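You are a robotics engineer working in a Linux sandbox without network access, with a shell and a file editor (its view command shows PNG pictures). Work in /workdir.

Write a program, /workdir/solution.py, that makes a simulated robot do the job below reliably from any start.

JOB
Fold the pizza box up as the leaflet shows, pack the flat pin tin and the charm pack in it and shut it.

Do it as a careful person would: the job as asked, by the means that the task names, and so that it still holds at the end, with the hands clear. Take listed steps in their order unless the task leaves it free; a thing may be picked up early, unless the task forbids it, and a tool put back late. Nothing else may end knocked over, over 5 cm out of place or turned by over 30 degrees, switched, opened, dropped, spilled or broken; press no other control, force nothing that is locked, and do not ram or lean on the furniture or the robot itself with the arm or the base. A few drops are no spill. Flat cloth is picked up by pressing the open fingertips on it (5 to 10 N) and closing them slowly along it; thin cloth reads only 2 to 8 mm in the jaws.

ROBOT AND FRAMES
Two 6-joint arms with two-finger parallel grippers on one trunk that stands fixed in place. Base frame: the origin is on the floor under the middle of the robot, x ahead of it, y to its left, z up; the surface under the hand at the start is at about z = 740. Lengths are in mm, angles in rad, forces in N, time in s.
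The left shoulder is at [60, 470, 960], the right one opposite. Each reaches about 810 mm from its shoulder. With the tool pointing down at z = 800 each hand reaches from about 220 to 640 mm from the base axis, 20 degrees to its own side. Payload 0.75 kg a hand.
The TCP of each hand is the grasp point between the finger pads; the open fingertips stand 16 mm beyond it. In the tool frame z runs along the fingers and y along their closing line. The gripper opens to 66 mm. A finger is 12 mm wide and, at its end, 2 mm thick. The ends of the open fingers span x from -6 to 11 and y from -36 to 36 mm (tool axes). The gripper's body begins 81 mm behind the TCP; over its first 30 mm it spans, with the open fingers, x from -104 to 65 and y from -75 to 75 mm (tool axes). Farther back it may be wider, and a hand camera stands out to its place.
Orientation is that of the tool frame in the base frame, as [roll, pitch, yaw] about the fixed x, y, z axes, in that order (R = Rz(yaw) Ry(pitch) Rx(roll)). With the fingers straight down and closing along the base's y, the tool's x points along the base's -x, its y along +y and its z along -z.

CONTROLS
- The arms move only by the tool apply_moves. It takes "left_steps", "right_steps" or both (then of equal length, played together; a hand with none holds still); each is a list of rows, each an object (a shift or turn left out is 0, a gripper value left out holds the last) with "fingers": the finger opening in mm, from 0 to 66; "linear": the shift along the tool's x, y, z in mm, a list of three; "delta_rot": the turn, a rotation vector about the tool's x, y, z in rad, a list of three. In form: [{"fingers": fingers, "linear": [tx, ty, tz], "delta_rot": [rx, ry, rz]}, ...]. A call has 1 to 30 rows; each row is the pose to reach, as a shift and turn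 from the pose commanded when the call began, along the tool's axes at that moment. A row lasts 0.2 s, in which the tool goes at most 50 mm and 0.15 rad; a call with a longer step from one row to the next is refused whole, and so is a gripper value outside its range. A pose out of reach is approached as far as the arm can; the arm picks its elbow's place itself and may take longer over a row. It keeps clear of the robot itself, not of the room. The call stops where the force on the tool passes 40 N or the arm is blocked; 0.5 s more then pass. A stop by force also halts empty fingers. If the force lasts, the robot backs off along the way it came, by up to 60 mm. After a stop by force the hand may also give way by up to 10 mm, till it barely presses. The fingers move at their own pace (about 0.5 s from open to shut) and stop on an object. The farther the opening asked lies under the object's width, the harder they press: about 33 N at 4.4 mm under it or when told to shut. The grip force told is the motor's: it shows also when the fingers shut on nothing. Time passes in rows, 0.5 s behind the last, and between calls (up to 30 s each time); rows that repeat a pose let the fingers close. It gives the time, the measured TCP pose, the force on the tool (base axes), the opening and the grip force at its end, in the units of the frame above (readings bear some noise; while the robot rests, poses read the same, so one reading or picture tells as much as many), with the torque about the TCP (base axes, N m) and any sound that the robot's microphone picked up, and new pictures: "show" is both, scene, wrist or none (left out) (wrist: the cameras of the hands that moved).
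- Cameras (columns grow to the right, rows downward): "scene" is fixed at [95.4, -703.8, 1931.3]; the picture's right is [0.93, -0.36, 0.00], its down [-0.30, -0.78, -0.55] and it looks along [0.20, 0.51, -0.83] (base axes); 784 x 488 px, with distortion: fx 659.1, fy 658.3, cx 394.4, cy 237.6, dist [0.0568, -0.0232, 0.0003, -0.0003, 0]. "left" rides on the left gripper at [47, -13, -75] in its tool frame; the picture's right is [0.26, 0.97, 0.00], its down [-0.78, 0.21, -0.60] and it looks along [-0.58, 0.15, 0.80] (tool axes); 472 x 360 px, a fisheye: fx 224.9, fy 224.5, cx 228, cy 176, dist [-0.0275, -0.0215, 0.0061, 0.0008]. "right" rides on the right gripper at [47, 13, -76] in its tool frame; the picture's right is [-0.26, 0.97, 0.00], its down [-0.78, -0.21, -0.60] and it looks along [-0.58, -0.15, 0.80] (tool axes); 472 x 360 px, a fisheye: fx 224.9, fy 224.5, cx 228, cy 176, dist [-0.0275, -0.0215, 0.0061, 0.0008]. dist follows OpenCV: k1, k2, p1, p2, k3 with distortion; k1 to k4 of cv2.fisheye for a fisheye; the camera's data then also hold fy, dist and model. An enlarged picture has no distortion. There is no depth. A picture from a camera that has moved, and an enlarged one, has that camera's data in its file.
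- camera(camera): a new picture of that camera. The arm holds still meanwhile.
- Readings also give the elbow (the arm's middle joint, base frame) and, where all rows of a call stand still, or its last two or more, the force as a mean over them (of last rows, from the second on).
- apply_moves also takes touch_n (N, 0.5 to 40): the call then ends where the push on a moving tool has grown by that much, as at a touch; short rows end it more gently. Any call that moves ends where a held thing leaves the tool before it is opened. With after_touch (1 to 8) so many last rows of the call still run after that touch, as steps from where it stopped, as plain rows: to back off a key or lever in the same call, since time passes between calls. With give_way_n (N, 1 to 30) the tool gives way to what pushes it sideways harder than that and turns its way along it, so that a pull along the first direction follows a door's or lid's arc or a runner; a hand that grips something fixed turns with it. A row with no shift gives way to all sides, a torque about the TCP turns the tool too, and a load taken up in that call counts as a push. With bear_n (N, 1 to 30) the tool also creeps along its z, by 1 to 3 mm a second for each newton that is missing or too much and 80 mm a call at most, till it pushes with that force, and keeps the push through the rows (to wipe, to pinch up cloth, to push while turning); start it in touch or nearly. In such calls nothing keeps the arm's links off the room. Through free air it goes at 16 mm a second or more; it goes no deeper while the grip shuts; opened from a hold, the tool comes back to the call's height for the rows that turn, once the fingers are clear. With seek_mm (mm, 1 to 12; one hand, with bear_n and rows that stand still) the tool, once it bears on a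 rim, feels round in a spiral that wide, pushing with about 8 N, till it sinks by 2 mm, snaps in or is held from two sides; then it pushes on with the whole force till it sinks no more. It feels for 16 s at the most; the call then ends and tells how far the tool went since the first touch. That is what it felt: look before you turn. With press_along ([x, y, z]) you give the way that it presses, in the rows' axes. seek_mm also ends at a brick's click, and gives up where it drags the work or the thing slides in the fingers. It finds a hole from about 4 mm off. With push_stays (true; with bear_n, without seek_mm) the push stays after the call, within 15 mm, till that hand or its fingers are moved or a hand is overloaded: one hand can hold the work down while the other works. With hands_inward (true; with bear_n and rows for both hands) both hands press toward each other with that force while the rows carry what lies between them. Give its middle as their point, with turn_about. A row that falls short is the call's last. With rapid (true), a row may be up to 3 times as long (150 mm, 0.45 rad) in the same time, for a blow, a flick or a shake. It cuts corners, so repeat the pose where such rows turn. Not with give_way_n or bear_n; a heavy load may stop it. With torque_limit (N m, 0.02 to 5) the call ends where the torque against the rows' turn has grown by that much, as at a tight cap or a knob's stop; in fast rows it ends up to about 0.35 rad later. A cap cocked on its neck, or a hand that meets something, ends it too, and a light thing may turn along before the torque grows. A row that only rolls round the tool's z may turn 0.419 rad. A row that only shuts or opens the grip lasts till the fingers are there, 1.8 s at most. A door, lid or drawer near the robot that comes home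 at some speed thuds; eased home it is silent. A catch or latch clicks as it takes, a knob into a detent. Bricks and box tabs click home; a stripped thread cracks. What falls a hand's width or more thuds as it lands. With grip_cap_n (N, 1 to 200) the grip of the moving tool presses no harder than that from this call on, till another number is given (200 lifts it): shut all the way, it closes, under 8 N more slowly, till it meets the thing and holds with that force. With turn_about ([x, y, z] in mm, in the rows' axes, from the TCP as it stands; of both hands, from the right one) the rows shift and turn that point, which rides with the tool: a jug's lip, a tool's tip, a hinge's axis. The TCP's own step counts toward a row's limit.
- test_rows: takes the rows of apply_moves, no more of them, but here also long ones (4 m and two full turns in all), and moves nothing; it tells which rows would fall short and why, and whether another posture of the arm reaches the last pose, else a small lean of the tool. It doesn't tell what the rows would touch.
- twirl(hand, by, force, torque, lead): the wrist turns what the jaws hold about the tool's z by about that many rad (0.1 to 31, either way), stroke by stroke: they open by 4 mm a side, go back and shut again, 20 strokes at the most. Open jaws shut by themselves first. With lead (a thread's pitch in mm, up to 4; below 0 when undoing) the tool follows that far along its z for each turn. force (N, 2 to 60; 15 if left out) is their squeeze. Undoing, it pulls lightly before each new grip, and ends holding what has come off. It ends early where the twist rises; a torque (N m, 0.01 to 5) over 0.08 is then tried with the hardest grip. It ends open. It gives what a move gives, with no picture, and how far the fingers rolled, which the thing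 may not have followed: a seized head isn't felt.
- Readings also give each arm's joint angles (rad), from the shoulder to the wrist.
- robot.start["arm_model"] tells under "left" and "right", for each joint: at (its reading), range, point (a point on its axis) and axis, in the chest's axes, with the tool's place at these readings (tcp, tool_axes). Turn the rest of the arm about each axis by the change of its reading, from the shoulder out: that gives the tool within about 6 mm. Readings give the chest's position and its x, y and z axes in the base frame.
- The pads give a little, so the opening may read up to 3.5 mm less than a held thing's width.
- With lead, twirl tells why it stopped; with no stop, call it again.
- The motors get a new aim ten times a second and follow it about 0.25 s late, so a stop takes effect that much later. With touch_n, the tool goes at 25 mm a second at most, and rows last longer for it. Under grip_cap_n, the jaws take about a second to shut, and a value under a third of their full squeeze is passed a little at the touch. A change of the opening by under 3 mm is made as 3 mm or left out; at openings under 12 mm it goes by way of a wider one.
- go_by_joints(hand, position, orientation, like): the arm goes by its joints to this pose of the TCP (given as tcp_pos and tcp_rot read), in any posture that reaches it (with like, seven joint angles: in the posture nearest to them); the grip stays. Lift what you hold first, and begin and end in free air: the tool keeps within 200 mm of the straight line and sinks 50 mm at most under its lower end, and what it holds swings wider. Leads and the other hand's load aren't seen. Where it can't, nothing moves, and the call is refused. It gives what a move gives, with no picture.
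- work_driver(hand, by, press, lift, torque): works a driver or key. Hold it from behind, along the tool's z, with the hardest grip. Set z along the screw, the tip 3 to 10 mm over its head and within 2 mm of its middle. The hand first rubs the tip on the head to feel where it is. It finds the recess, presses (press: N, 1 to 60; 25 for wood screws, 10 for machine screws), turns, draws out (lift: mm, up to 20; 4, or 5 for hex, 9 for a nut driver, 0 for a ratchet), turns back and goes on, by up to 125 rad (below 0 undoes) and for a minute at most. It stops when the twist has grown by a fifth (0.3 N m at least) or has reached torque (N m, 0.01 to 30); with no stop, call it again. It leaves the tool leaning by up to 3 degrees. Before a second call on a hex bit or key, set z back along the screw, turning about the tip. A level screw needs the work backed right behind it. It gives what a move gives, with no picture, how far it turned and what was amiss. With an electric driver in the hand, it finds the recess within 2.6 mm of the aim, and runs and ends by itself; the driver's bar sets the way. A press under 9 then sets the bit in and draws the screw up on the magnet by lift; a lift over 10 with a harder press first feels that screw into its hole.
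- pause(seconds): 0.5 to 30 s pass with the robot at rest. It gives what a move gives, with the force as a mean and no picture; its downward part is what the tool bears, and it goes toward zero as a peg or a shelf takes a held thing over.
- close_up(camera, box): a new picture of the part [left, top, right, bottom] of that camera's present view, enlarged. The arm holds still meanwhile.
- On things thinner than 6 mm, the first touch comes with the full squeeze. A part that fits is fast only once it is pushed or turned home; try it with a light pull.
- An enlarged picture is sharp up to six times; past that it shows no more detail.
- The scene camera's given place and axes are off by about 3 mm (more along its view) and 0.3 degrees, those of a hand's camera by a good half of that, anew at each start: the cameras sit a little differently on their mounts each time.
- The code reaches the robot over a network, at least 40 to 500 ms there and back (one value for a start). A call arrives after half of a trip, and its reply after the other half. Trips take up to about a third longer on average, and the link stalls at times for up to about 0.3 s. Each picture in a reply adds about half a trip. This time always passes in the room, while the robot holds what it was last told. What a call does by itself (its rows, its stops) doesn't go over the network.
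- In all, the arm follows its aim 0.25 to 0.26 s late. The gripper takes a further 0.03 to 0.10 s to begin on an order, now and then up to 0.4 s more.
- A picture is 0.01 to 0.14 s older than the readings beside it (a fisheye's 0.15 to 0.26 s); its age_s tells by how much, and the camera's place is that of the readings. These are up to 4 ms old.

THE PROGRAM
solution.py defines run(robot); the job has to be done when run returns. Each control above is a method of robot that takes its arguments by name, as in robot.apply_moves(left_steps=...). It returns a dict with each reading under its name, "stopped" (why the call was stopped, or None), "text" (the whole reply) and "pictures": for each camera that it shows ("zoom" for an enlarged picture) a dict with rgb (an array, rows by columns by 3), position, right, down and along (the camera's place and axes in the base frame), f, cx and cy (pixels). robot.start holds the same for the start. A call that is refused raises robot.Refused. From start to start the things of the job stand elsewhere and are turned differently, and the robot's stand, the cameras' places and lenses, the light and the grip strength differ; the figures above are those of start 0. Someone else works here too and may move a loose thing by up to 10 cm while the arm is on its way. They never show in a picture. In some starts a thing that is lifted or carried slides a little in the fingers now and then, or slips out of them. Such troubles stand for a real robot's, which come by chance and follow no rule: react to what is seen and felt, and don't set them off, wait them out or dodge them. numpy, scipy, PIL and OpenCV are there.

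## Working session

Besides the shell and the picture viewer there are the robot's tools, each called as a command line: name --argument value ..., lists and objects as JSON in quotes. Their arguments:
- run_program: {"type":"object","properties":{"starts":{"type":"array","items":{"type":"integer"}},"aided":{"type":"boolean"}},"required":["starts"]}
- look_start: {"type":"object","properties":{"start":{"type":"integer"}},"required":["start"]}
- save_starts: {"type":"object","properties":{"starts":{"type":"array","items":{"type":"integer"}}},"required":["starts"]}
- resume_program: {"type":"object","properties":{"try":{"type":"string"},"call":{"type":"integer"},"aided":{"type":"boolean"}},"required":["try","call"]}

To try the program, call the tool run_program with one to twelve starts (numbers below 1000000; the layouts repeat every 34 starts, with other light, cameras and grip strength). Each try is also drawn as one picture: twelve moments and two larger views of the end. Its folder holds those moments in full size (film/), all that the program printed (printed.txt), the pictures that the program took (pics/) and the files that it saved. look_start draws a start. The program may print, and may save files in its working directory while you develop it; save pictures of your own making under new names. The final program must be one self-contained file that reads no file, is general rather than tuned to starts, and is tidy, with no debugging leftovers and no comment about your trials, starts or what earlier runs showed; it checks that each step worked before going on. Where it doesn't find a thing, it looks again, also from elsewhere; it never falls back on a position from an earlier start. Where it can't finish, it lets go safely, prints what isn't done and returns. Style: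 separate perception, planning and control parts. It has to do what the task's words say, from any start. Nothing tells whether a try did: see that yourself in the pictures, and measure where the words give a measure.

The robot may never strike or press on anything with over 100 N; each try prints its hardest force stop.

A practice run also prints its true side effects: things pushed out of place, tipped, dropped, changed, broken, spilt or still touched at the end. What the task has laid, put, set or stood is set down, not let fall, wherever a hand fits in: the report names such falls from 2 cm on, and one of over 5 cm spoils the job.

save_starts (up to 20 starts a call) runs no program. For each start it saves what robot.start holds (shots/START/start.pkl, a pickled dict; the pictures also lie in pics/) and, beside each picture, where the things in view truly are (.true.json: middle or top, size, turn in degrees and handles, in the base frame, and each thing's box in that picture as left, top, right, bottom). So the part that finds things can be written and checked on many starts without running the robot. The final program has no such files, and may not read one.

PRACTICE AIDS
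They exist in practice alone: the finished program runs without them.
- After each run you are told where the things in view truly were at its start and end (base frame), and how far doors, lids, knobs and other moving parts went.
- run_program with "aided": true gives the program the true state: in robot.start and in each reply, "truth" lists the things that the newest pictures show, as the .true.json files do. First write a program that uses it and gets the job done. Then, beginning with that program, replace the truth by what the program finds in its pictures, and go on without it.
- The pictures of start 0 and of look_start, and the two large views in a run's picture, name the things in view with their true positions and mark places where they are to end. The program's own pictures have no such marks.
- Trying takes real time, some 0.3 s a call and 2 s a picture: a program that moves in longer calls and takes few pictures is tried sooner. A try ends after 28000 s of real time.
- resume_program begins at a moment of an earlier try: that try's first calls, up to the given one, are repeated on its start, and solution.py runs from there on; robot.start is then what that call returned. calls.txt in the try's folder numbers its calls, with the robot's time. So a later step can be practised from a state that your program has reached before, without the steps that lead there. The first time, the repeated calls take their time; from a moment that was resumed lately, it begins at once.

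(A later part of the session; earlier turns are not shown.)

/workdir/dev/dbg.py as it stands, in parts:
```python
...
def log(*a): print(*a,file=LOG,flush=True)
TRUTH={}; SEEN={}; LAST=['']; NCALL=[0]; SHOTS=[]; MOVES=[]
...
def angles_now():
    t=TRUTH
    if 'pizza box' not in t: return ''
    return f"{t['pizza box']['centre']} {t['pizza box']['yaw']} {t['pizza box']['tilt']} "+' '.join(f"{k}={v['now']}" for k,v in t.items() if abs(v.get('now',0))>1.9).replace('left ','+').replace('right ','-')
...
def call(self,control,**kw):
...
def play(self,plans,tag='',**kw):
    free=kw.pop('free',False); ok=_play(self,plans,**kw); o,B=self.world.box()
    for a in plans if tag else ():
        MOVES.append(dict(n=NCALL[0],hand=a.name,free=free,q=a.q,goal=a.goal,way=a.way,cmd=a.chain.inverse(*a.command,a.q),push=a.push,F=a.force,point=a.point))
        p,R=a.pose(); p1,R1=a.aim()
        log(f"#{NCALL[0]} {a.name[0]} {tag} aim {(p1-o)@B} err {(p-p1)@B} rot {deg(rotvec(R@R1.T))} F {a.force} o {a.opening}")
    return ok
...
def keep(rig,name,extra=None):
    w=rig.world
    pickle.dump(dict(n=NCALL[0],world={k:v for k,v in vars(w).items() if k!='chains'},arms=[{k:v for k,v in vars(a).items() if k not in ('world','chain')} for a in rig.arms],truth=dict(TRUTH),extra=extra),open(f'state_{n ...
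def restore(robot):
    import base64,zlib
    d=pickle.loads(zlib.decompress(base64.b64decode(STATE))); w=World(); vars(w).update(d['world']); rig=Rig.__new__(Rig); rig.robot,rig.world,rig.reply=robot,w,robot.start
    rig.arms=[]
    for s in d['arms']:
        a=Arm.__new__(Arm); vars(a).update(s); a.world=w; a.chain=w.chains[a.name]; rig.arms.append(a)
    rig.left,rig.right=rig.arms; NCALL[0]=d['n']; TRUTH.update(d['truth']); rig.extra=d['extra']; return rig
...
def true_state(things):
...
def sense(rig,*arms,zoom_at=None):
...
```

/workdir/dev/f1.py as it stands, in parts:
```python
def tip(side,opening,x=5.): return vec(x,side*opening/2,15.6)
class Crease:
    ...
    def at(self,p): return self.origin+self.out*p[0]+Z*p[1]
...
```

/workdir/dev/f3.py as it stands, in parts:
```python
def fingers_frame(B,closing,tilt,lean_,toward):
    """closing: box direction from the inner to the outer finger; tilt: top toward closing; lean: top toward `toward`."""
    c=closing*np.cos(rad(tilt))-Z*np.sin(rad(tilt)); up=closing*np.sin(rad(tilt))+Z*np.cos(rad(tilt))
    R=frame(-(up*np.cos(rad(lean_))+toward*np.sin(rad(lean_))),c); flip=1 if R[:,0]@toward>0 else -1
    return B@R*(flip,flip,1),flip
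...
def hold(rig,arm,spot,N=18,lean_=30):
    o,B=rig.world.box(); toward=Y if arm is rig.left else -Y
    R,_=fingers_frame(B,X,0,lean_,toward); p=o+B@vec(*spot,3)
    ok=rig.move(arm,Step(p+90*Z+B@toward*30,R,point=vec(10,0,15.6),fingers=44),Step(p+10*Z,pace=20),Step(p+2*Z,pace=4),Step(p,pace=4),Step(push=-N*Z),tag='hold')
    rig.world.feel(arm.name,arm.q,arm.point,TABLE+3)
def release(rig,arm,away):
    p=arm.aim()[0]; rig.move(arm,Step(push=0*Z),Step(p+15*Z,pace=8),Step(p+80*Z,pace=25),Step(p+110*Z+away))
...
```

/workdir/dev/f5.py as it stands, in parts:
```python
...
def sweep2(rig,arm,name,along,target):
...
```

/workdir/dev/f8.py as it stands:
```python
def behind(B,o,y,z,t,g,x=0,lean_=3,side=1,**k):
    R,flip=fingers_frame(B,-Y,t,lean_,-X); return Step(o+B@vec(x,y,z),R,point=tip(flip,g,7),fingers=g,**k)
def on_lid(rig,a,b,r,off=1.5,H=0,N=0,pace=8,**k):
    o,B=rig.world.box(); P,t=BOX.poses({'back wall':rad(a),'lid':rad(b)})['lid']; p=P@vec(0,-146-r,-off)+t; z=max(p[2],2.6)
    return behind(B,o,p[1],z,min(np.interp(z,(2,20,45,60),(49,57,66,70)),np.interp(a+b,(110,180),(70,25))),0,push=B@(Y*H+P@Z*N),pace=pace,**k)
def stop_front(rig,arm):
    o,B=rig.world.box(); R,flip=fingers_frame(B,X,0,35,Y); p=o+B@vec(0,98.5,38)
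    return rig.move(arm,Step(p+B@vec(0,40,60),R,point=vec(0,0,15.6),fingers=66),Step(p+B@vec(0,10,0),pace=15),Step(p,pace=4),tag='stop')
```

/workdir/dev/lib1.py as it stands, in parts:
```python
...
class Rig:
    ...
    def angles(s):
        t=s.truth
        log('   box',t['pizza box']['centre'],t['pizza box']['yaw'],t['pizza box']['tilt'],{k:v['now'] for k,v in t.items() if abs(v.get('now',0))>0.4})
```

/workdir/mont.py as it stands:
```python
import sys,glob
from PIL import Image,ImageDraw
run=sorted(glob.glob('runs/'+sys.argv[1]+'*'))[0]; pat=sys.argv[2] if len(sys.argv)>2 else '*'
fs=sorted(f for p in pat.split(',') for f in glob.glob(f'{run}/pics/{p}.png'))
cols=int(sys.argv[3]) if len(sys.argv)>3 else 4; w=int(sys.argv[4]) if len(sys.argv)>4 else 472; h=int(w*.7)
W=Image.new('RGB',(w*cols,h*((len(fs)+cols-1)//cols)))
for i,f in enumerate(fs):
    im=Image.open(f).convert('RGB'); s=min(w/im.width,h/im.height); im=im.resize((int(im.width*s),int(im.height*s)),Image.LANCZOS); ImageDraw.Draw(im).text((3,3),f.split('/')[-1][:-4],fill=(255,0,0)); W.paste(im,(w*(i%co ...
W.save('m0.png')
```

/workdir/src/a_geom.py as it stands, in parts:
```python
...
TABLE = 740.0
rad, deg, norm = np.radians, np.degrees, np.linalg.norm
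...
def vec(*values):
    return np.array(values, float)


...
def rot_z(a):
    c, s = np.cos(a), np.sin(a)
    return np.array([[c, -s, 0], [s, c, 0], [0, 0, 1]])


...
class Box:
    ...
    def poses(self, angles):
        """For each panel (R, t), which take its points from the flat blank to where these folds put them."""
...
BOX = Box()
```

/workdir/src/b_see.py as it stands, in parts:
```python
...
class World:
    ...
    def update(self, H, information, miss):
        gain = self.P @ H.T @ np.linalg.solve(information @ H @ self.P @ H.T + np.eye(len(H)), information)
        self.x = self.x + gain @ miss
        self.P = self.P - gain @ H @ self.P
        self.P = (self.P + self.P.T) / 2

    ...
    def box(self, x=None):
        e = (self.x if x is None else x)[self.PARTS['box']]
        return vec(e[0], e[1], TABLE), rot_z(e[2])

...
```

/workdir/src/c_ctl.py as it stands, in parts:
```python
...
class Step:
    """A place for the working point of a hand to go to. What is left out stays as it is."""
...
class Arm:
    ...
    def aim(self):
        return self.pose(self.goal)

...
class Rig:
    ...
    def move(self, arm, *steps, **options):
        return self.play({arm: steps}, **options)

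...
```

resume_program --try "053_start22" --call 282 --aided true

```text
start 22: the program ran to its end; ended at 725 s after 50 calls; force stops 0; side effects: none; picture: runs/056_start22/film.png
truly, at the start (base frame, mm): pizza box middle [440.0, -40.0, 741.0], turned -180.0 degrees; flat pin tin middle [493.0, 300.0, 756.0], turned -125.0 degrees; pizza box inside top [440.0, -42.0, 743.0], turned -180.0 degrees; charm pack middle [574.0, 252.0, 756.0], turned -116.0 degrees; pizza box inner wall middle [440.0, 136.0, 741.0], turned to 0.0 degrees (shut 90.0, open 0.0); notions board middle [533.0, 276.0, 744.0], turned -121.0 degrees; pizza box wall top middle [440.0, 109.0, 741.0], turned to -0.0 degrees (shut 90.0, open 0.0); pizza box right side middle [324.0, -40.0, 741.0], turned to 0.0 degrees (shut 90.0, open 0.0); pizza box right back ear middle [324.0, -161.0, 741.0], turned to 0.0 degrees (shut 90.0, open 0.0); pizza box front wall middle [440.0, 81.0, 741.0], turned to -0.0 degrees (shut 90.0, open 0.0); pizza box back wall middle [440.0, -162.0, 741.0], turned to -0.0 degrees (shut 90.0, open 0.0); pizza box right front ear middle [324.0, 82.0, 741.0], turned to -0.0 degrees (shut 90.0, open 0.0); pizza box left front ear middle [556.0, 82.0, 741.0], turned to -0.0 degrees (shut 90.0, open 0.0); pizza box right lid wing middle [334.0, -281.0, 741.0], turned to 0.0 degrees (shut 90.0, open 0.0); pizza box lid middle [440.0, -278.0, 741.0], turned to 0.0 degrees (shut 90.0, open 0.0); pizza box left side middle [556.0, -40.0, 741.0], turned to 0.0 degrees (shut 90.0, open 0.0)
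truly, at the end (base frame, mm): pizza box middle [419.0, -60.0, 741.0], turned 178.0 degrees; flat pin tin middle [493.0, 300.0, 756.0], turned -125.0 degrees; charm pack middle [574.0, 252.0, 756.0], turned -116.0 degrees; pizza box wall top middle [422.0, 33.0, 790.0], turned to 91.1 degrees (shut 90.0, open 0.0); pizza box front wall middle [422.0, 36.0, 766.0], turned to 89.4 degrees (shut 90.0, open 0.0); pizza box lid middle [417.0, -154.0, 867.0], turned to 57.1 degrees (shut 90.0, open 0.0); pizza box lid flap middle [418.0, -103.0, 943.0], turned to 95.9 degrees (shut 90.0, open 0.0); pizza box left lid wing middle [503.0, -137.0, 863.0], turned to 94.9 degrees (shut 90.0, open 0.0); pizza box right lid wing middle [330.0, -132.0, 863.0], turned to 90.2 degrees (shut 90.0, open 0.0); pizza box right side middle [328.0, -58.0, 766.0], turned to 89.6 degrees (shut 90.0, open 0.0); pizza box left side middle [511.0, -63.0, 766.0], turned to 89.6 degrees (shut 90.0, open 0.0); pizza box back wall middle [416.0, -172.0, 761.0], turned to 53.6 degrees (shut 90.0, open 0.0); pizza box left back ear middle [481.0, -156.0, 766.0], turned to 88.3 degrees (shut 90.0, open 0.0); pizza box right back ear middle [353.0, -153.0, 766.0], turned to 88.5 degrees (shut 90.0, open 0.0); notions board middle [533.0, 276.0, 744.0], turned -121.0 degrees; pizza box leaflet middle [790.0, -109.0, 873.0], turned -103.0 degrees
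truly, parts that move: pizza box inner wall turns from 90 (shut) to 0 (open) degrees: 0 at the start, 0 to 88.1 on the way, 88.1 at the end; pizza box wall top turns from 90 (shut) to 0 (open) degrees: -0 at the start, -0 to 91.1 on the way, 91.1 at the end; pizza box right side turns from 90 (shut) to 0 (open) degrees: 0 at the start, 0 to 89.6 on the way, 89.6 at the end; pizza box right back ear turns from 90 (shut) to 0 (open) degrees: 0 at the start, 0 to 92.8 on the way, 88.5 at the end; pizza box front wall turns from 90 (shut) to 0 (open) degrees: -0 at the start, -0 to 89.4 on the way, 89.4 at the end; pizza box back wall turns from 90 (shut) to 0 (open) degrees: -0 at the start, -0 to 90.5 on the way, 53.6 at the end; pizza box right front ear turns from 90 (shut) to 0 (open) degrees: -0 at the start, -0 to 89.6 on the way, 89.6 at the end; pizza box left front ear turns from 90 (shut) to 0 (open) degrees: -0 at the start, -0 to -0 on the way, -0 at the end
```

```bash
cd /workdir && cat runs/056_start22/log.txt; python3 mont.py 056 '*left' 4 400
```

```text
#284 l hold aim [-0. 42.  3.] err [ 0.4 -1.3 -0.4] rot [-0.2 -0.2  0.1] F [-2.8  3.6 19.3] o 43.6
#286 r down aim [  -0.  -345.     2.6] err [-0.1 -0.5 -1.2] rot [0.3 0.1 0.1] F [ 8.8 -3.6 -8. ] o 0.0
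#287 r under aim [  -0.  -322.     2.6] err [-0.4  0.6 -1.3] rot [ 0.1  0.3 -0. ] F [ 8.2 -4.9 -7.9] o 0.0
#289 r up aim [  -0.  -210.6  127.1] err [-0.2 -0.5 -0.9] rot [ 0.1  0.3 -0.2] F [10.1 -2.4 -8.4] o 0.0
  #290 T box=[418.0, -54.0, 741.0] 179.0 0 inner wall=88.1 wall top=91.1 -side=89.5 -back ear=88.1 front wall=89.4 back wall=10.6 -front ear=89.6 +front ear=89.6 -lid wing=90.3 lid=49.6 +side=89.5 +back ear=89.6 +lid wing=95.6 lid flap=96.0
#291 r root aim [  -0.  -161.3   29.8] err [-0.   3.7  3.8] rot [ 0.9 -0.3  0.4] F [-4.4 -2.2 -6.6] o 0.0
  #292 T lid=56.8
#295 r wall aim [  -0.  -101.    78.9] err [-0.3  0.7 -1.6] rot [0.  0.2 0.1] F [-3.  -4.1 -7. ] o 0.0
  #296 T back wall=68.2 lid=49.8
#299 r back aim [  -0.  -293.3   62.5] err [-0.9  1.   0. ] rot [ 0.2  0.1 -0.1] F [-8.2  2.8  5.3] o 0.0
  #300 T back wall=26.9 lid=21.6
== state raised at call 305
#306 l stop aim [-0.  98.5 38. ] err [-0.3  1.1 -0.3] rot [ 0.1 -0.1  0.1] F [-9.2  8.7  4.5] o 65.8
#307 r root aim [  -0.  -164.4   45.5] err [0.9 0.5 0.2] rot [ 0.4 -0.  -0.4] F [-5.  -1.8  5.6] o 0.0
  #308 T box=[418.0, -56.0, 741.0] 179.0 0 back wall=33.3 lid=24.9
#309 r wall aim [ -0.  -77.3  76.8] err [-1.5  3.3 -0.6] rot [0.4 0.3 0.4] F [-2.4 -4.2 -6. ] o 0.0
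#309 l wall aim [-0.1 98.5 38. ] err [-1.5 -5.7  1.5] rot [-0.4 -0.2 -0.1] F [-9.2 11.   2.5] o 65.8
  #310 T box=[417.0, -63.0, 741.0] 178.0 0 -back ear=90.0 back wall=90.5 lid=52.8
== state upright at call 312
#313 r wings aim [ -0.  -70.3  69.6] err [-2.9  6.3  1.6] rot [0.4 0.  0.4] F [-0.1 -1.5 -3.8] o 0.0
  #314 T box=[416.0, -63.0, 741.0] 178.0 0 lid=60.1
== state entered at call 316
#317 r near aim [ -0.  -68.1  64.3] err [-2.6  3.4 -0.9] rot [0.1 0.2 0.4] F [-6.7 -2.1  1.1] o 0.0
#317 l near aim [  1.  106.7  38. ] err [-2.3 -5.5  1.1] rot [-0.2 -0.3 -0.4] F [-9.6  6.7  2.8] o 65.8
  #318 T lid=71.3
#321 r flap aim [ -0.  -67.   58.4] err [-2.6  1.  -2.5] rot [-0.2  0.1  0.5] F [-10.5  -5.4   5.9] o 0.0
  #322 T back wall=87.1 lid=88.4
#325 r home aim [ -0.  -65.4  54. ] err [-3.   1.1 -2.4] rot [-0.2  0.4  0.2] F [-9.7 -8.  11.5] o 0.0
  #326 T box=[416.0, -64.0, 741.0] 178.0 0 -back ear=92.8 back wall=90.2 lid=92.0 lid flap=98.1
== state shut at call 328
  #330 T box=[419.0, -60.0, 741.0] 178.0 0 -back ear=88.5 back wall=53.6 lid=57.1 lid flap=95.9
```

```bash
cd /workdir && cat >> dev/f8.py <<'E'
def before(rig,y,z,t=58,H=0,V=0,**k):
    o,B=rig.world.box(); R,flip=fingers_frame(B,Y,t,3,-X); return Step(o+B@vec(0,y,z),R,point=vec(7,0,15.6),fingers=0,push=-B@Y*H-V*Z,**k)
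def on_flap(rig,e,f,v,off=1.5,N=0,a=89,**k):
    o,B=rig.world.box(); P,t=BOX.poses({'back wall':rad(a),'lid':rad(180-a-e),'flap':rad(f)})['flap']; p=P@vec(0,-328.7-v,-off)+t
    return before(rig,p[1],p[2],H=N*np.cos(rad(e)),V=N*np.sin(rad(e)),**k)
E
cat > dev/e26.py <<'E'
def run(robot):
    rig=restore(robot); L,R=rig.arms; w=rig.world; o,B=w.box(); at=lambda *a,**k: on_lid(rig,*a,**k)
    for n,al in (('wing+',-250),('wing-',-250)):
        rig.move(R,Step(R.aim()[0]*(1,1,0)+860*Z)); sweep2(rig,R,n,al,172); sense(rig,R)
    keep(rig,'wings')
    release(rig,L,0*Y); hold(rig,L,(0,42),22,33)
    rig.move(R,Step(R.aim()[0]+60*Z))
    assert rig.move(R,at(0,0,250,-110,pace=40),at(0,0,235,-14,pace=15),at(0,0,228,-5,pace=4),at(0,0,222,pace=4),tag='down')
    assert rig.move(R,at(0,0,182,pace=5),at(0,0,176,H=4,pace=3),tag='under'); rig.call('camera',camera='right')
    assert rig.move(R,*[at(0,e,np.interp(e,(15,45,65),(176,165,140)),H=np.interp(e,(10,35),(3,1)),pace=10) for e in (*np.arange(2,21,1.5),*np.arange(24,67,4))],tag='up'); rig.call('camera',camera='right')
    assert rig.move(R,*[at(0,67,r,N=100/r,pace=10) for r in (110,80,60,45,32)],tag='root'); sense(rig,R,L)
    assert rig.move(R,*[at(a,np.interp(a,(0,20,45,72),(67,58,48,41)),32,N=4,pace=5) for a in np.linspace(0,70,13)],tag='wall'); sense(rig,R,L)
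    assert rig.move(R,at(50,35,32),at(25,30,40,15),at(25,30,70,40,pace=15),at(25,30,120,100,pace=20),tag='back'); sense(rig,R,L)
    assert w.angles['back wall']>.3
    release(rig,L,vec(0,60,0)); sense(rig,L); keep(rig,'raised')
    o,B=w.box(); a0,b0=deg(w.angles['back wall']),deg(w.angles['lid'])
    assert rig.move(L,before(rig,150,110),before(rig,112,40,pace=15),before(rig,100,38,pace=4),tag='stop')
    assert rig.move(R,at(a0,b0,55,40,pace=15),at(a0,b0,35,10,pace=10),at(a0,b0,32,pace=4),tag='root'); rig.call('camera',camera='right')
    up=[at(a,np.interp(a,(a0,90),(b0,42)),32,N=3,H=np.interp(a,(60,90),(0,4)),pace=5) for a in np.linspace(a0,90,13)]
    assert rig.play({R:up,L:[Step(wait=8),Step(push=-2*B@Y,wait=3),Step(push=-4*B@Y,wait=2)]},tag='wall'); sense(rig,R,L)
    keep(rig,'upright'); o,B=w.box()
    assert rig.move(R,*[at(90,b,32,N=7,H=3,pace=3) for b in (48,54,60,65)],tag='wings'); sense(rig,R,L); keep(rig,'entered')
    e0,f0=180-deg(w.angles['lid']+w.angles['back wall']),deg(w.angles['flap'])
    assert rig.move(L,Step(push=0*Z),before(rig,150,45,pace=15),before(rig,150,140,pace=20),on_flap(rig,e0,f0,25,18,pace=10),on_flap(rig,e0,f0,25,pace=4),tag='to flap'); sense(rig,R,L)
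    fs=np.linspace(f0,106,12)
    assert rig.play({L:[on_flap(rig,np.interp(f,(f0,106),(e0,18)),f,25,N=np.interp(f,(f0,106),(2,11)),pace=4) for f in fs],
                     R:[at(90,np.interp(f,(f0,106),(90-e0,72)),32,N=7,H=np.interp(f,(f0,106),(3,11)),pace=4) for f in fs]},tag='bend'); sense(rig,R,L); keep(rig,'bent')
    es=(16,14,12,10,8.5)
    assert rig.play({L:[on_flap(rig,e,104,25,N=11,pace=4) for e in es],R:[at(90,90-e,32,N=9,H=11,pace=4) for e in es]},tag='tuck'); sense(rig,R,L)
    assert rig.play({L:[before(rig,92,60,pace=3),before(rig,110,70,pace=10)],R:[at(90,82,32,N=9,H=3,pace=4)]},tag='let'); sense(rig,R,L); keep(rig,'tucked')
    assert rig.move(L,before(rig,110,125,t=40,pace=15),before(rig,65,110,t=30,pace=15),before(rig,68,85,t=30,pace=8),before(rig,70,54,t=30,V=5,pace=4),before(rig,70,52,t=30,V=10,wait=2),tag='home'); sense(rig,R,L); keep(rig,'shut')
    p=R.aim()[0]; rig.move(R,Step(push=0*Z),Step(p+B@vec(0,-8,20),pace=5),Step(p+B@vec(0,-30,120),pace=15)); sense(rig,R,L)
    rig.move(L,before(rig,70,62,t=30,pace=3),before(rig,110,130,t=30)); sense(rig,R,L); rig.call('pause',seconds=30); sense(rig,R,L);  rig.call('pause',seconds=30); sense(rig,R,L); log(angles_now())
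E
python3 st.py 053 turned; ./mk.sh dev/state.py dev/f1.py dev/f3.py dev/f5.py dev/f7.py dev/f8.py dev/e26.py
```

```text
053_start22 call 261
```

resume_program --try "053_start22" --call 261 --aided true

```text
start 22: the program ran to its end; ended at 802 s after 88 calls; force stops 0; side effects: swap box lid is still touched; picture: runs/057_start22/film.png
truly, at the start (base frame, mm): pizza box middle [440.0, -40.0, 741.0], turned -180.0 degrees; flat pin tin middle [493.0, 300.0, 756.0], turned -125.0 degrees; pizza box inside top [440.0, -42.0, 743.0], turned -180.0 degrees; charm pack middle [574.0, 252.0, 756.0], turned -116.0 degrees; pizza box inner wall middle [440.0, 136.0, 741.0], turned to 0.0 degrees (shut 90.0, open 0.0); notions board middle [533.0, 276.0, 744.0], turned -121.0 degrees; pizza box wall top middle [440.0, 109.0, 741.0], turned to -0.0 degrees (shut 90.0, open 0.0); pizza box right side middle [324.0, -40.0, 741.0], turned to 0.0 degrees (shut 90.0, open 0.0); pizza box right back ear middle [324.0, -161.0, 741.0], turned to 0.0 degrees (shut 90.0, open 0.0); pizza box front wall middle [440.0, 81.0, 741.0], turned to -0.0 degrees (shut 90.0, open 0.0); pizza box back wall middle [440.0, -162.0, 741.0], turned to -0.0 degrees (shut 90.0, open 0.0); pizza box right front ear middle [324.0, 82.0, 741.0], turned to -0.0 degrees (shut 90.0, open 0.0); pizza box left front ear middle [556.0, 82.0, 741.0], turned to -0.0 degrees (shut 90.0, open 0.0); pizza box right lid wing middle [334.0, -281.0, 741.0], turned to 0.0 degrees (shut 90.0, open 0.0); pizza box lid middle [440.0, -278.0, 741.0], turned to 0.0 degrees (shut 90.0, open 0.0); pizza box left side middle [556.0, -40.0, 741.0], turned to 0.0 degrees (shut 90.0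, open 0.0)
truly, at the end (base frame, mm): pizza box middle [416.0, -94.0, 741.0], turned 179.0 degrees; flat pin tin middle [493.0, 300.0, 756.0], turned -125.0 degrees; pizza box inside top [416.0, -95.0, 743.0], turned 179.0 degrees; charm pack middle [574.0, 252.0, 756.0], turned -116.0 degrees; pizza box lid flap middle [415.0, -146.0, 969.0], turned to 19.5 degrees (shut 90.0, open 0.0); pizza box lid middle [414.0, -189.0, 867.0], turned to 56.7 degrees (shut 90.0, open 0.0); pizza box wall top middle [418.0, 0.0, 790.0], turned to 91.0 degrees (shut 90.0, open 0.0); pizza box left lid wing middle [500.0, -172.0, 864.0], turned to 94.7 degrees (shut 90.0, open 0.0); pizza box right lid wing middle [328.0, -168.0, 864.0], turned to 91.5 degrees (shut 90.0, open 0.0); pizza box front wall middle [418.0, 3.0, 766.0], turned to 89.4 degrees (shut 90.0, open 0.0); pizza box inner wall middle [418.0, -4.0, 766.0], turned to 88.2 degrees (shut 90.0, open 0.0); pizza box back wall middle [414.0, -205.0, 761.0], turned to 52.8 degrees (shut 90.0, open 0.0); pizza box left back ear middle [479.0, -189.0, 766.0], turned to 88.2 degrees (shut 90.0, open 0.0); pizza box right back ear middle [350.0, -186.0, 766.0], turned to 88.5 degrees (shut 90.0, open 0.0); pizza box left side middle [508.0, -96.0, 766.0], turned to 89.4 degrees (shut 90.0, open 0.0); pizza box right side middle [324.0, -92.0, 766.0], turned to 89.4 degrees (shut 90.0, open 0.0)
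truly, parts that move: pizza box inner wall turns from 90 (shut) to 0 (open) degrees: 0 at the start, 0 to 88.2 on the way, 88.2 at the end; pizza box wall top turns from 90 (shut) to 0 (open) degrees: -0 at the start, -0 to 91.2 on the way, 91 at the end; pizza box right side turns from 90 (shut) to 0 (open) degrees: 0 at the start, 0 to 89.5 on the way, 89.4 at the end; pizza box right back ear turns from 90 (shut) to 0 (open) degrees: 0 at the start, 0 to 90 on the way, 88.5 at the end; pizza box front wall turns from 90 (shut) to 0 (open) degrees: -0 at the start, -0 to 89.4 on the way, 89.4 at the end; pizza box back wall turns from 90 (shut) to 0 (open) degrees: -0 at the start, -0 to 90.5 on the way, 52.8 at the end; pizza box right front ear turns from 90 (shut) to 0 (open) degrees: -0 at the start, -0 to 89.6 on the way, 89.6 at the end; pizza box left front ear turns from 90 (shut) to 0 (open) degrees: -0 at the start, -0 to -0 on the way, -0 at the end
```

```bash
cd /workdir && cat runs/057_start22/log.txt; python3 mont.py 057 '*left' 5 360
```

```text
-- sweep wing+ tilt 20 lean 15
#263 r by aim [ 110.8 -250.    23.9] err [1.1 0.7 1.5] rot [ 0.2 -0.1  0.2] F [4.2 0.8 3. ] o 66.0
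#264 r go aim [  54.1 -250.     7.7] err [ 6.5 -3.7  4.1] rot [ 0.  -1.  -0.4] F [11.7 -2.1 15.7] o 66.0
   insist miss 4.9 F 16.0 give 1.04 read [11.7 -2.1 15.7]
   insist miss 4.2 F 20.8 give 1.04 read [12.5 -2.8 18.1]
   insist miss 2.8 F 24.8 give 1.04 read [ 8.5 -2.7 23.2]
   insist miss -3.4 F 27.5 give 1.04 read [10.5  0.3 22.3]
  #268 T box=[413.0, -58.0, 741.0] 174.0 0 inner wall=88.0 wall top=91.1 -side=89.5 -back ear=88.2 front wall=89.4 -front ear=89.6 +front ear=89.6 -lid wing=61.0 +side=89.5 +back ear=89.6 +lid wing=172.0 lid flap=51.6
  #270 T lid=4.7 +lid wing=95.4
-- sweep wing- tilt 20 lean 15
#273 r by aim [-109.7 -250.    24.7] err [ 0.4 -0.  -0.7] rot [-0.3  0.   0.3] F [-7.1 -4.4  6.2] o 66.0
#274 r go aim [ -54.1 -250.     7.7] err [ 6.4 -2.9 -0.8] rot [-0.3 -1.3  0.2] F [-5.1 -4.2 12.7] o 65.2
   insist miss -1.7 F 16.0 give 0.41 read [-5.1 -4.2 12.7]
  #275 T box=[418.0, -57.0, 741.0] 178.0 0 -lid wing=166.5 lid=0.0
  #277 T -lid wing=91.8 lid=3.2
== state wings at call 278
#280 l hold aim [-0. 42.  3.] err [ 0.5 -1.  -0.1] rot [-0.1 -0.2 -0. ] F [-2.6  4.2 19.3] o 43.8
#282 r down aim [  -0.  -368.     2.6] err [-0.1  0.1 -1.1] rot [ 0.3  0.4 -0.3] F [ 8.8 -4.5 -8.6] o 0.0
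#283 r under aim [  -0.  -322.     2.6] err [-1.   3.1 -0.4] rot [0.1 0.3 0.1] F [ 9.2 -3.  -7.9] o 0.0
  #284 T box=[418.0, -54.0, 741.0] 178.0 0 lid=6.9 lid flap=55.3
#286 r up aim [  -0.  -210.6  127.1] err [ 0.2  0.3 -1.3] rot [-0.   0.2 -0. ] F [ 9.4 -2.2 -8.2] o 0.0
  #287 T back wall=10.7 lid=49.6
#288 r root aim [  -0.  -161.3   29.8] err [-0.6  1.5  1.8] rot [0.6 0.1 0.1] F [-3.9 -2.4 -8. ] o 0.0
  #289 T lid=56.2
#292 r wall aim [  -0.  -104.5   78.9] err [ 0.5  1.5 -0.8] rot [ 0.1  0.3 -0.2] F [-0.1 -2.6 -6.7] o 0.0
  #293 T back wall=65.5 lid=50.5
#296 r back aim [  -0.  -293.3   62.5] err [-0.7  1.8 -0.5] rot [-0.   0.2  0.1] F [-8.2  2.4  4.2] o 0.0
  #297 T back wall=25.1 lid=21.0
== state raised at call 302
#303 l stop aim [ -0. 100.  38.] err [1.3 0.3 0.2] rot [0.1 0.2 0.4] F [-9.1  7.1  4.7] o 0.9
#304 r root aim [  -0.  -165.9   43.2] err [-0.4  0.3 -1. ] rot [0.  0.1 0.1] F [-10.   -1.6   6.6] o 0.0
  #305 T box=[418.0, -56.0, 742.0] 178.0 0 back wall=32.2 lid=25.7
#306 r wall aim [ -0.  -77.3  76.8] err [-1.2  2.  -1. ] rot [0.3 0.1 0.1] F [-2.9 -3.6 -6.6] o 0.0
#306 l wall aim [ -0.1 100.   38. ] err [ 0.4 -1.5  0.2] rot [-0.   0.2  0.5] F [-6.4  8.4  4.2] o 0.8
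  #307 T box=[419.0, -57.0, 741.0] 179.0 0 -back ear=90.0 back wall=90.5 lid=44.9
== state upright at call 309
#310 r wings aim [ -0.  -68.8  67.3] err [-3.9  3.8 -2. ] rot [0.2 0.4 0.1] F [-2.  -3.4 -2.6] o 0.0
  #311 T lid=68.1
== state entered at call 313
#314 l to flap aim [ -0.   95.3 105.9] err [0.8 0.5 0.4] rot [-0.1 -0.1  0.5] F [-9.1  8.1  3.8] o 0.9
#318 l bend aim [-0.  80.3 82.6] err [-3.6 -5.   0.4] rot [-0.3 -0.  -0.1] F [-8.8 10.5  5.1] o 0.0
#318 r bend aim [ -0.  -67.   63.7] err [-3.7  8.2  1.7] rot [0.6 0.  0.4] F [-5.5 -5.3  0.1] o 0.0
  #319 T box=[417.0, -67.0, 741.0] 179.0 0 back wall=86.2 lid=80.6 lid flap=76.0
== state bent at call 321
#322 l tuck aim [-0.  83.9 52.8] err [-2.9 -9.3  9.9] rot [-1.5  0.2 -0.4] F [-9.9  7.2  8.6] o 0.0
#322 r tuck aim [ -0.  -65.3  58.7] err [-5.8  9.2 -1.8] rot [0.2 0.3 0.4] F [-10.   -7.5   2.6] o 0.0
  #323 T box=[414.0, -79.0, 741.0] 179.0 0 back wall=88.9 lid=87.7 lid flap=38.1
#326 l let aim [ -0. 110.  70.] err [-0.7  0.2  0.7] rot [-0.1 -0.2 -0.3] F [ 8.3 -7.7 -8.6] o 0.0
#326 r let aim [ -0.  -65.2  58.4] err [-2.9  4.5 -1.9] rot [0.1 0.2 0.1] F [ 5.   7.  -1.1] o 0.0
  #327 T back wall=87.1
== state tucked at call 329
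#330 l home aim [-0. 70. 52.] err [-0.  -0.7  3.4] rot [-0.3 -0.2  0.1] F [ 0.8 -1.3 11.7] o 0.0
  #331 T lid=91.7 lid flap=0.0
== state shut at call 333
  #339 T box=[416.0, -94.0, 741.0] 179.0 0 back wall=73.3 lid=57.6 lid flap=19.5
  #340 T back wall=52.8
[416.0, -94.0, 741.0] 179.0 0 inner wall=88.2 wall top=91.0 -side=89.4 -back ear=88.5 front wall=89.4 back wall=52.8 -front ear=89.6 +front ear=89.6 -lid wing=91.5 lid=56.7 +side=89.4 +back ear=88.2 +lid wing=94.7 lid flap=19.5
```

```bash
cd /workdir && cat >> dev/f8.py <<'E'
def yz(a,b,r,off=1.5):
    P,t=BOX.poses({'back wall':rad(a),'lid':rad(b)})['lid']; return (P@vec(0,-146-r,-off+1.5)+t)[1:]
def straddle(rig,u,l,H=0,V=0,**k):
    o,B=rig.world.box(); d=u-l; g=min(norm(d),66); R,flip=fingers_frame(B,-Y,deg(np.arctan2(d[1],d[0])),3,-X)
    return Step(o+B@vec(0,*l),R,point=tip(flip,g,7),fingers=g,push=B@Y*H-V*Z,**k)
def wide(rig,e,a=90,**k):
    l=vec(-98-(90-a)*.72,42); r=np.interp(66,[norm(yz(a,180-a-e,r)-l) for r in (40,70)],(40,70)); return straddle(rig,yz(a,180-a-e,r),l,**k)
E
cat > dev/e27.py <<'E'
def run(robot):
    rig=restore(robot); L,R=rig.arms; w=rig.world; o,B=w.box(); at=lambda *a,**k: on_lid(rig,*a,**k)
    a0,b0=deg(w.angles['back wall']),deg(w.angles['lid'])
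    assert rig.move(L,before(rig,150,110),before(rig,112,40,pace=15),before(rig,100,38,pace=4),tag='stop')
    assert rig.move(R,at(a0,b0,55,40,pace=15),at(a0,b0,35,10,pace=10),at(a0,b0,32,pace=4),tag='root')
    up=[]
    for a in np.linspace(a0,90,14):
        u=yz(a,np.interp(a,(a0,90),(b0,42)),32,3); g=np.interp(a,(45,85),(.01,42)); t=rad(np.interp(a,(30,90),(66,57)))
        up.append(straddle(rig,u,u-g*vec(np.cos(t),np.sin(t)),H=np.interp(a,(30,90),(2,6)),pace=5))
    assert rig.play({R:up,L:[Step(wait=8),Step(push=-2*B@Y,wait=3),Step(push=-5*B@Y,wait=2)]},tag='wall'); sense(rig,R,L)
    keep(rig,'upright'); o,B=w.box()
    assert rig.move(R,*[straddle(rig,yz(90,b,r),vec(-98,42),H=7,V=2,pace=4) for b,r in ((44,35),(46,42),(48,49),(50,56))],*[wide(rig,e,H=7,V=3,pace=5) for e in (35,30,25)],tag='wings'); sense(rig,R,L); keep(rig,'entered')
    assert rig.play({L:[Step(push=0*Z),before(rig,150,45,pace=15),before(rig,150,140,pace=20)],R:[wide(rig,25,89,H=1,V=3)]},tag='free'); sense(rig,R,L)
    e0,f0=180-deg(w.angles['lid']+w.angles['back wall']),deg(w.angles['flap'])
    assert rig.move(L,on_flap(rig,e0,f0,29,18,pace=10),on_flap(rig,e0,f0,29,pace=4),tag='to flap'); sense(rig,R,L)
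    fs=np.linspace(f0,104,12)
    assert rig.play({L:[on_flap(rig,np.interp(f,(f0,104),(e0,19)),f,28,N=np.interp(f,(f0,104),(2,9)),pace=4) for f in fs],
                     R:[wide(rig,25,89,H=np.interp(f,(f0,104),(2,10)),V=1,pace=4) for f in fs]},tag='bend'); sense(rig,R,L); keep(rig,'bent')
    assert w.angles['flap']>rad(96)
    es=(17,15,13,11,9.5)
    assert rig.play({L:[on_flap(rig,e,102,28,N=9,pace=4) for e in es],R:[wide(rig,e+2,89,H=10,V=2,pace=4) for e in es]},tag='tuck'); sense(rig,R,L)
    assert rig.play({L:[before(rig,92,60,pace=3),before(rig,110,70,pace=10)],R:[wide(rig,9,89,H=2,V=5,pace=4)]},tag='let'); sense(rig,R,L); keep(rig,'tucked')
    assert rig.move(L,before(rig,110,125,t=40,pace=15),before(rig,65,110,t=30,pace=15),before(rig,68,85,t=30,pace=8),before(rig,70,54,t=30,V=5,pace=4),before(rig,70,52,t=30,V=10,wait=2),tag='home'); sense(rig,R,L); keep(rig,'shut')
    p=R.aim()[0]; rig.move(R,Step(push=0*Z),Step(p+B@vec(0,-8,20),pace=5),Step(p+B@vec(0,-30,120),pace=15)); sense(rig,R,L)
    rig.move(L,before(rig,70,62,t=30,pace=3),before(rig,110,130,t=30)); sense(rig,R,L); rig.call('pause',seconds=30); sense(rig,R,L);  rig.call('pause',seconds=30); sense(rig,R,L); log(angles_now())
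E
python3 st.py 057 raised; ./mk.sh dev/state.py dev/f1.py dev/f3.py dev/f5.py dev/f7.py dev/f8.py dev/e27.py
```

```text
057_start22 call 302
```

resume_program --try "057_start22" --call 302 --aided true

```text
start 22: the program ran to its end; ended at 804 s after 50 calls; force stops 0; side effects: swap box flap is still touched; picture: runs/058_start22/film.png
truly, at the start (base frame, mm): pizza box middle [440.0, -40.0, 741.0], turned -180.0 degrees; flat pin tin middle [493.0, 300.0, 756.0], turned -125.0 degrees; pizza box inside top [440.0, -42.0, 743.0], turned -180.0 degrees; charm pack middle [574.0, 252.0, 756.0], turned -116.0 degrees; pizza box inner wall middle [440.0, 136.0, 741.0], turned to 0.0 degrees (shut 90.0, open 0.0); notions board middle [533.0, 276.0, 744.0], turned -121.0 degrees; pizza box wall top middle [440.0, 109.0, 741.0], turned to -0.0 degrees (shut 90.0, open 0.0); pizza box right side middle [324.0, -40.0, 741.0], turned to 0.0 degrees (shut 90.0, open 0.0); pizza box right back ear middle [324.0, -161.0, 741.0], turned to 0.0 degrees (shut 90.0, open 0.0); pizza box front wall middle [440.0, 81.0, 741.0], turned to -0.0 degrees (shut 90.0, open 0.0); pizza box back wall middle [440.0, -162.0, 741.0], turned to -0.0 degrees (shut 90.0, open 0.0); pizza box right front ear middle [324.0, 82.0, 741.0], turned to -0.0 degrees (shut 90.0, open 0.0); pizza box left front ear middle [556.0, 82.0, 741.0], turned to -0.0 degrees (shut 90.0, open 0.0); pizza box right lid wing middle [334.0, -281.0, 741.0], turned to 0.0 degrees (shut 90.0, open 0.0); pizza box lid middle [440.0, -278.0, 741.0], turned to 0.0 degrees (shut 90.0, open 0.0); pizza box left side middle [556.0, -40.0, 741.0], turned to 0.0 degrees (shut 90.0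, open 0.0)
truly, at the end (base frame, mm): pizza box middle [424.0, -57.0, 742.0], turned 177.0 degrees; flat pin tin middle [493.0, 300.0, 756.0], turned -125.0 degrees; pizza box inside top [424.0, -58.0, 743.0], turned 177.0 degrees; charm pack middle [574.0, 252.0, 756.0], turned -116.0 degrees; pizza box lid flap middle [423.0, -88.0, 952.0], turned to -80.3 degrees (shut 90.0, open 0.0); pizza box lid middle [421.0, -123.0, 862.0], turned to 58.8 degrees (shut 90.0, open 0.0); pizza box wall top middle [428.0, 37.0, 790.0], turned to 90.7 degrees (shut 90.0, open 0.0); pizza box left lid wing middle [507.0, -109.0, 854.0], turned to 94.7 degrees (shut 90.0, open 0.0); pizza box front wall middle [429.0, 40.0, 766.0], turned to 89.4 degrees (shut 90.0, open 0.0); pizza box right lid wing middle [336.0, -102.0, 854.0], turned to 91.3 degrees (shut 90.0, open 0.0); pizza box back wall middle [420.0, -164.0, 764.0], turned to 64.8 degrees (shut 90.0, open 0.0); pizza box left back ear middle [484.0, -154.0, 766.0], turned to 88.3 degrees (shut 90.0, open 0.0); pizza box right back ear middle [356.0, -148.0, 766.0], turned to 88.5 degrees (shut 90.0, open 0.0); pizza box left side middle [516.0, -61.0, 766.0], turned to 89.6 degrees (shut 90.0, open 0.0); pizza box right side middle [333.0, -53.0, 766.0], turned to 89.6 degrees (shut 90.0, open 0.0); notions board middle [533.0, 276.0, 744.0], turned -121.0 degrees
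truly, parts that move: pizza box inner wall turns from 90 (shut) to 0 (open) degrees: 0 at the start, 0 to 88.5 on the way, 88.5 at the end; pizza box wall top turns from 90 (shut) to 0 (open) degrees: -0 at the start, -0 to 91.1 on the way, 90.7 at the end; pizza box right side turns from 90 (shut) to 0 (open) degrees: 0 at the start, 0 to 89.6 on the way, 89.6 at the end; pizza box right back ear turns from 90 (shut) to 0 (open) degrees: 0 at the start, 0 to 90 on the way, 88.5 at the end; pizza box front wall turns from 90 (shut) to 0 (open) degrees: -0 at the start, -0 to 90.5 on the way, 89.4 at the end; pizza box back wall turns from 90 (shut) to 0 (open) degrees: -0 at the start, -0 to 90.5 on the way, 64.8 at the end; pizza box right front ear turns from 90 (shut) to 0 (open) degrees: -0 at the start, -0 to 90 on the way, 89.6 at the end; pizza box left front ear turns from 90 (shut) to 0 (open) degrees: -0 at the start, -0 to 90 on the way, 90 at the end
```

```bash
cd /workdir && cat runs/058_start22/log.txt; python3 mont.py 058 '*left' 5 360
```

```text
#303 l stop aim [ -0. 100.  38.] err [ 0.4  0.8 -0.2] rot [-0.1  0.   0.3] F [-7.4  8.   5.3] o 0.9
#304 r root aim [  -0.  -165.9   43.2] err [-0.6  0.1 -1. ] rot [ 0.2  0.3 -0.3] F [-8.2 -2.4  6.6] o 0.0
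#305 r wall aim [  -0.  -100.2   41.6] err [0.8 2.  1.7] rot [ 0.8  0.1 -0.2] F [-10.2  -9.2   6.6] o 42.6
#305 l wall aim [ -0.1 100.   38. ] err [-0.6 -2.6  0.1] rot [-0.1  0.3  0.5] F [-8.6  8.7  5.9] o 0.6
  #306 T box=[418.0, -57.0, 741.0] 179.0 0 inner wall=88.1 wall top=91.1 -side=89.5 -back ear=90.0 front wall=90.5 back wall=90.5 -front ear=90.0 +front ear=90.0 -lid wing=91.8 lid=41.1 +side=89.4 +back ear=90.0 +lid wing=95.3 lid flap=55.3
== state upright at call 308
#309 r wings aim [ -0. -98.  42.] err [-0.4  1.8 -1. ] rot [ 0.4  0.3 -0.3] F [-4.1 -8.8 -0.9] o 63.9
  #310 T box=[419.0, -57.0, 742.0] 179.0 0 lid=66.0
== state entered at call 312
#313 l free aim [ -0. 150. 140.] err [-0.7  0.7  1.2] rot [-0.2 -0.1 -0.1] F [-2.5  0.3 -7.3] o 0.9
#313 r free aim [ -0.  -98.7  42. ] err [-0.8  1.7 -1. ] rot [0.2 0.2 0.2] F [-12.4  -5.8   4.3] o 63.8
  #314 T box=[419.0, -57.0, 741.0] 179.0 0
#317 l to flap aim [ -0.   95.4 114.2] err [1.1 0.3 0.4] rot [-0.2  0.1  0. ] F [-8.9  7.8  3.8] o 0.9
#321 l bend aim [-0.  80.8 82.9] err [-2.5 -4.1  0.4] rot [-0.5  0.   0. ] F [-8.3 11.2  5.6] o 0.8
#321 r bend aim [ -0.  -98.7  42. ] err [-1.3  4.9  0.3] rot [0.2 0.3 0.1] F [-10.4  -9.    2.4] o 63.9
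  #322 T box=[419.0, -53.0, 741.0] 179.0 0 lid flap=111.6
== state bent at call 324
#325 l tuck aim [-0.  84.6 53.1] err [-1.6 -2.6  1.1] rot [-0.6  0.4 -0. ] F [-9.9  9.3  5.4] o 0.4
#325 r tuck aim [ -0.  -98.7  42. ] err [-0.8  9.8  5. ] rot [ 1.3 -0.3 -0.4] F [-10.3 -10.3   6. ] o 65.8
  #326 T box=[420.0, -44.0, 741.0] 179.0 0 lid=71.8 lid flap=109.5
#329 l let aim [ -0. 110.  70.] err [-2.2  1.7 -5.3] rot [ 0.5 -0.  -0.2] F [  8.5  -6.6 -10. ] o 0.4
#329 r let aim [ -0.  -98.7  42. ] err [0.9 3.9 6.4] rot [ 0.7 -0.6 -0.2] F [-8.1 -9.1  9. ] o 66.0
  #330 T box=[421.0, -41.0, 741.0] 179.0 0 lid=74.1 lid flap=52.9
== state tucked at call 332
#333 l home aim [-0. 70. 52.] err [2.7 2.7 3.1] rot [-0.3 -0.2  0.4] F [ 2.9 -0.3 10.5] o 0.0
  #334 T box=[424.0, -43.0, 741.0] 177.0 0 back wall=87.8 lid=94.6 lid flap=-136.4
== state shut at call 336
  #338 T lid flap=-139.1
  #342 T box=[424.0, -57.0, 741.0] 177.0 0 back wall=64.9 lid=58.8 +back ear=88.3 lid flap=-81.0
  #343 T box=[424.0, -57.0, 742.0] 177.0 0
[424.0, -57.0, 742.0] 177.0 0 inner wall=88.5 wall top=90.7 -side=89.6 -back ear=88.5 front wall=89.4 back wall=64.8 -front ear=89.6 +front ear=90.0 -lid wing=91.3 lid=58.8 +side=89.6 +back ear=88.3 +lid wing=94.7 lid flap=-80.3
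```

```bash
cd /workdir && cat >> dev/f8.py <<'E'
def where(rig,tag=''):
    L,R=rig.arms; w=rig.world; r=rig.call('camera',camera='left'); things={x['name'].replace('pizza box ',''):x for x in r['truth']}
    r=rig.call('camera',camera='scene'); things.update({x['name'].replace('pizza box ',''):x for x in r['truth']})
    pose,ang=true_state(things); o,B=vec(*pose[:2],TABLE),rot_z(pose[2]); Ps=BOX.poses(ang)
    def rel(p,n): return ((p-o)@B-Ps[n][1])@Ps[n][0]
    pl=L.pose()[0]; pr,Rr=R.pose(); pu=pr+Rr@(vec(7,-np.sign(R.point[1])*R.opening/2,15.6)-R.point); f=rel(pl,'flap'); u=rel(pu,'lid')
    log(f"{tag} box y {pose[1]:.1f} wall {deg(ang['back wall']):.1f} e {180-deg(ang['back wall']+ang['lid']):.1f} flap {deg(ang['flap']):.1f} | L {((pl-o)@B)[1:]} v {-328.7-f[1]:.1f} off {-f[2]:.1f} F {L.force} | R low {((pr-o)@B)[1:]} r {-146-u[1]:.1f} off {-u[2]:.1f} F {R.force}")
E
cat > dev/e28.py <<'E'
def run(robot):
    rig=restore(robot); L,R=rig.arms; w=rig.world; o,B=w.box()
    assert rig.play({L:[Step(push=0*Z),before(rig,150,45,pace=15),before(rig,150,140,pace=20)],R:[wide(rig,20,90,H=1,V=3)]}); sense(rig,R,L)
    e0,f0=180-deg(w.angles['lid']+w.angles['back wall']),deg(w.angles['flap'])
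    assert rig.move(L,on_flap(rig,e0,f0,26,18,pace=10),on_flap(rig,e0,f0,26,pace=4)); where(rig,'touch'); keep(rig,'touch')
    for f in (62,70,80,90,102):
        N=np.interp(f,(f0,104),(2,7))
        assert rig.play({L:[on_flap(rig,e0,f,26,N=N,pace=4)],R:[wide(rig,20,90,H=N,V=3,pace=4)]}); where(rig,f'bend {f}')
    keep(rig,'bent')
    for e in (e0-3,e0-6):
        assert rig.play({L:[on_flap(rig,e,102,26,N=7,pace=4)]}); where(rig,f'left only {e}')
    for e in (14,11,8):
        assert rig.play({L:[on_flap(rig,max(min(e,e0-6),10),102,26,N=7,pace=4)],R:[wide(rig,e,90,H=7,V=4,pace=4)]}); where(rig,f'both {e}')
    assert rig.play({L:[before(rig,92,60,pace=3),before(rig,110,70,pace=10)],R:[wide(rig,8,90,H=2,V=5,pace=4)]}); where(rig,'let'); keep(rig,'tucked')
    assert w.angles['flap']>0 and TRUTH['lid flap']['now']>80
    assert rig.move(L,before(rig,110,125,t=40,pace=15),before(rig,65,110,t=30,pace=15),before(rig,68,85,t=30,pace=8),before(rig,70,54,t=30,V=5,pace=4),before(rig,70,52,t=30,V=10,wait=2),tag='home'); sense(rig,R,L); keep(rig,'shut')
    p=R.aim()[0]; rig.move(R,Step(push=0*Z),Step(p+B@vec(0,-8,20),pace=5),Step(p+B@vec(0,-30,120),pace=15)); sense(rig,R,L)
    rig.move(L,before(rig,70,62,t=30,pace=3),before(rig,110,130,t=30)); sense(rig,R,L); rig.call('pause',seconds=30); sense(rig,R,L);  rig.call('pause',seconds=30); sense(rig,R,L); log(angles_now())
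E
python3 st.py 058 entered; ./mk.sh dev/state.py dev/f1.py dev/f3.py dev/f5.py dev/f7.py dev/f8.py dev/e28.py
```

```text
058_start22 call 312
```

resume_program --try "058_start22" --call 312 --aided true

```text
start 22: the program crashed; ended at 736 s after 40 calls; force stops 0; side effects: swap box back is still touched; swap box lid is still touched; picture: runs/059_start22/film.png
truly, at the start (base frame, mm): pizza box middle [440.0, -40.0, 741.0], turned -180.0 degrees; flat pin tin middle [493.0, 300.0, 756.0], turned -125.0 degrees; pizza box inside top [440.0, -42.0, 743.0], turned -180.0 degrees; charm pack middle [574.0, 252.0, 756.0], turned -116.0 degrees; pizza box inner wall middle [440.0, 136.0, 741.0], turned to 0.0 degrees (shut 90.0, open 0.0); notions board middle [533.0, 276.0, 744.0], turned -121.0 degrees; pizza box wall top middle [440.0, 109.0, 741.0], turned to -0.0 degrees (shut 90.0, open 0.0); pizza box right side middle [324.0, -40.0, 741.0], turned to 0.0 degrees (shut 90.0, open 0.0); pizza box right back ear middle [324.0, -161.0, 741.0], turned to 0.0 degrees (shut 90.0, open 0.0); pizza box front wall middle [440.0, 81.0, 741.0], turned to -0.0 degrees (shut 90.0, open 0.0); pizza box back wall middle [440.0, -162.0, 741.0], turned to -0.0 degrees (shut 90.0, open 0.0); pizza box right front ear middle [324.0, 82.0, 741.0], turned to -0.0 degrees (shut 90.0, open 0.0); pizza box left front ear middle [556.0, 82.0, 741.0], turned to -0.0 degrees (shut 90.0, open 0.0); pizza box right lid wing middle [334.0, -281.0, 741.0], turned to 0.0 degrees (shut 90.0, open 0.0); pizza box lid middle [440.0, -278.0, 741.0], turned to 0.0 degrees (shut 90.0, open 0.0); pizza box left side middle [556.0, -40.0, 741.0], turned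 to 0.0 degrees (shut 90.0, open 0.0)
truly, at the end (base frame, mm): pizza box middle [420.0, -53.0, 741.0], turned 179.0 degrees; flat pin tin middle [493.0, 300.0, 756.0], turned -125.0 degrees; charm pack middle [574.0, 252.0, 756.0], turned -116.0 degrees; pizza box lid flap middle [422.0, 45.0, 796.0], turned to 50.7 degrees (shut 90.0, open 0.0); pizza box wall top middle [422.0, 40.0, 790.0], turned to 90.6 degrees (shut 90.0, open 0.0); pizza box back wall middle [418.0, -150.0, 766.0], turned to 88.9 degrees (shut 90.0, open 0.0); pizza box front wall middle [422.0, 44.0, 766.0], turned to 89.4 degrees (shut 90.0, open 0.0); pizza box lid middle [420.0, -60.0, 800.0], turned to 85.0 degrees (shut 90.0, open 0.0); pizza box right back ear middle [354.0, -146.0, 766.0], turned to 89.5 degrees (shut 90.0, open 0.0); pizza box left lid wing middle [505.0, -56.0, 782.0], turned to 94.3 degrees (shut 90.0, open 0.0); pizza box right lid wing middle [333.0, -53.0, 782.0], turned to 90.9 degrees (shut 90.0, open 0.0); pizza box left side middle [512.0, -55.0, 766.0], turned to 89.4 degrees (shut 90.0, open 0.0); pizza box right side middle [328.0, -52.0, 766.0], turned to 89.4 degrees (shut 90.0, open 0.0); notions board middle [533.0, 276.0, 744.0], turned -121.0 degrees; pizza box leaflet middle [790.0, -109.0, 873.0], turned -103.0 degrees
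truly, parts that move: pizza box inner wall turns from 90 (shut) to 0 (open) degrees: 0 at the start, 0 to 88.5 on the way, 88.5 at the end; pizza box wall top turns from 90 (shut) to 0 (open) degrees: -0 at the start, -0 to 91.1 on the way, 90.6 at the end; pizza box right side turns from 90 (shut) to 0 (open) degrees: 0 at the start, 0 to 89.5 on the way, 89.4 at the end; pizza box right back ear turns from 90 (shut) to 0 (open) degrees: 0 at the start, 0 to 90 on the way, 89.5 at the end; pizza box front wall turns from 90 (shut) to 0 (open) degrees: -0 at the start, -0 to 90.5 on the way, 89.4 at the end; pizza box back wall turns from 90 (shut) to 0 (open) degrees: -0 at the start, -0 to 90.5 on the way, 88.9 at the end; pizza box right front ear turns from 90 (shut) to 0 (open) degrees: -0 at the start, -0 to 89.6 on the way, 89.6 at the end; pizza box left front ear turns from 90 (shut) to 0 (open) degrees: -0 at the start, -0 to -0 on the way, -0 at the end
Traceback (most recent call last):
  File "solution.py", line 937, in run
    assert w.angles['flap']>0 and TRUTH['lid flap']['now']>80
           ^^^^^^^^^^^^^^^^^^^^^^^^^^^^^^^^^^^^^^^^^^^^^^^^^^
AssertionError
```

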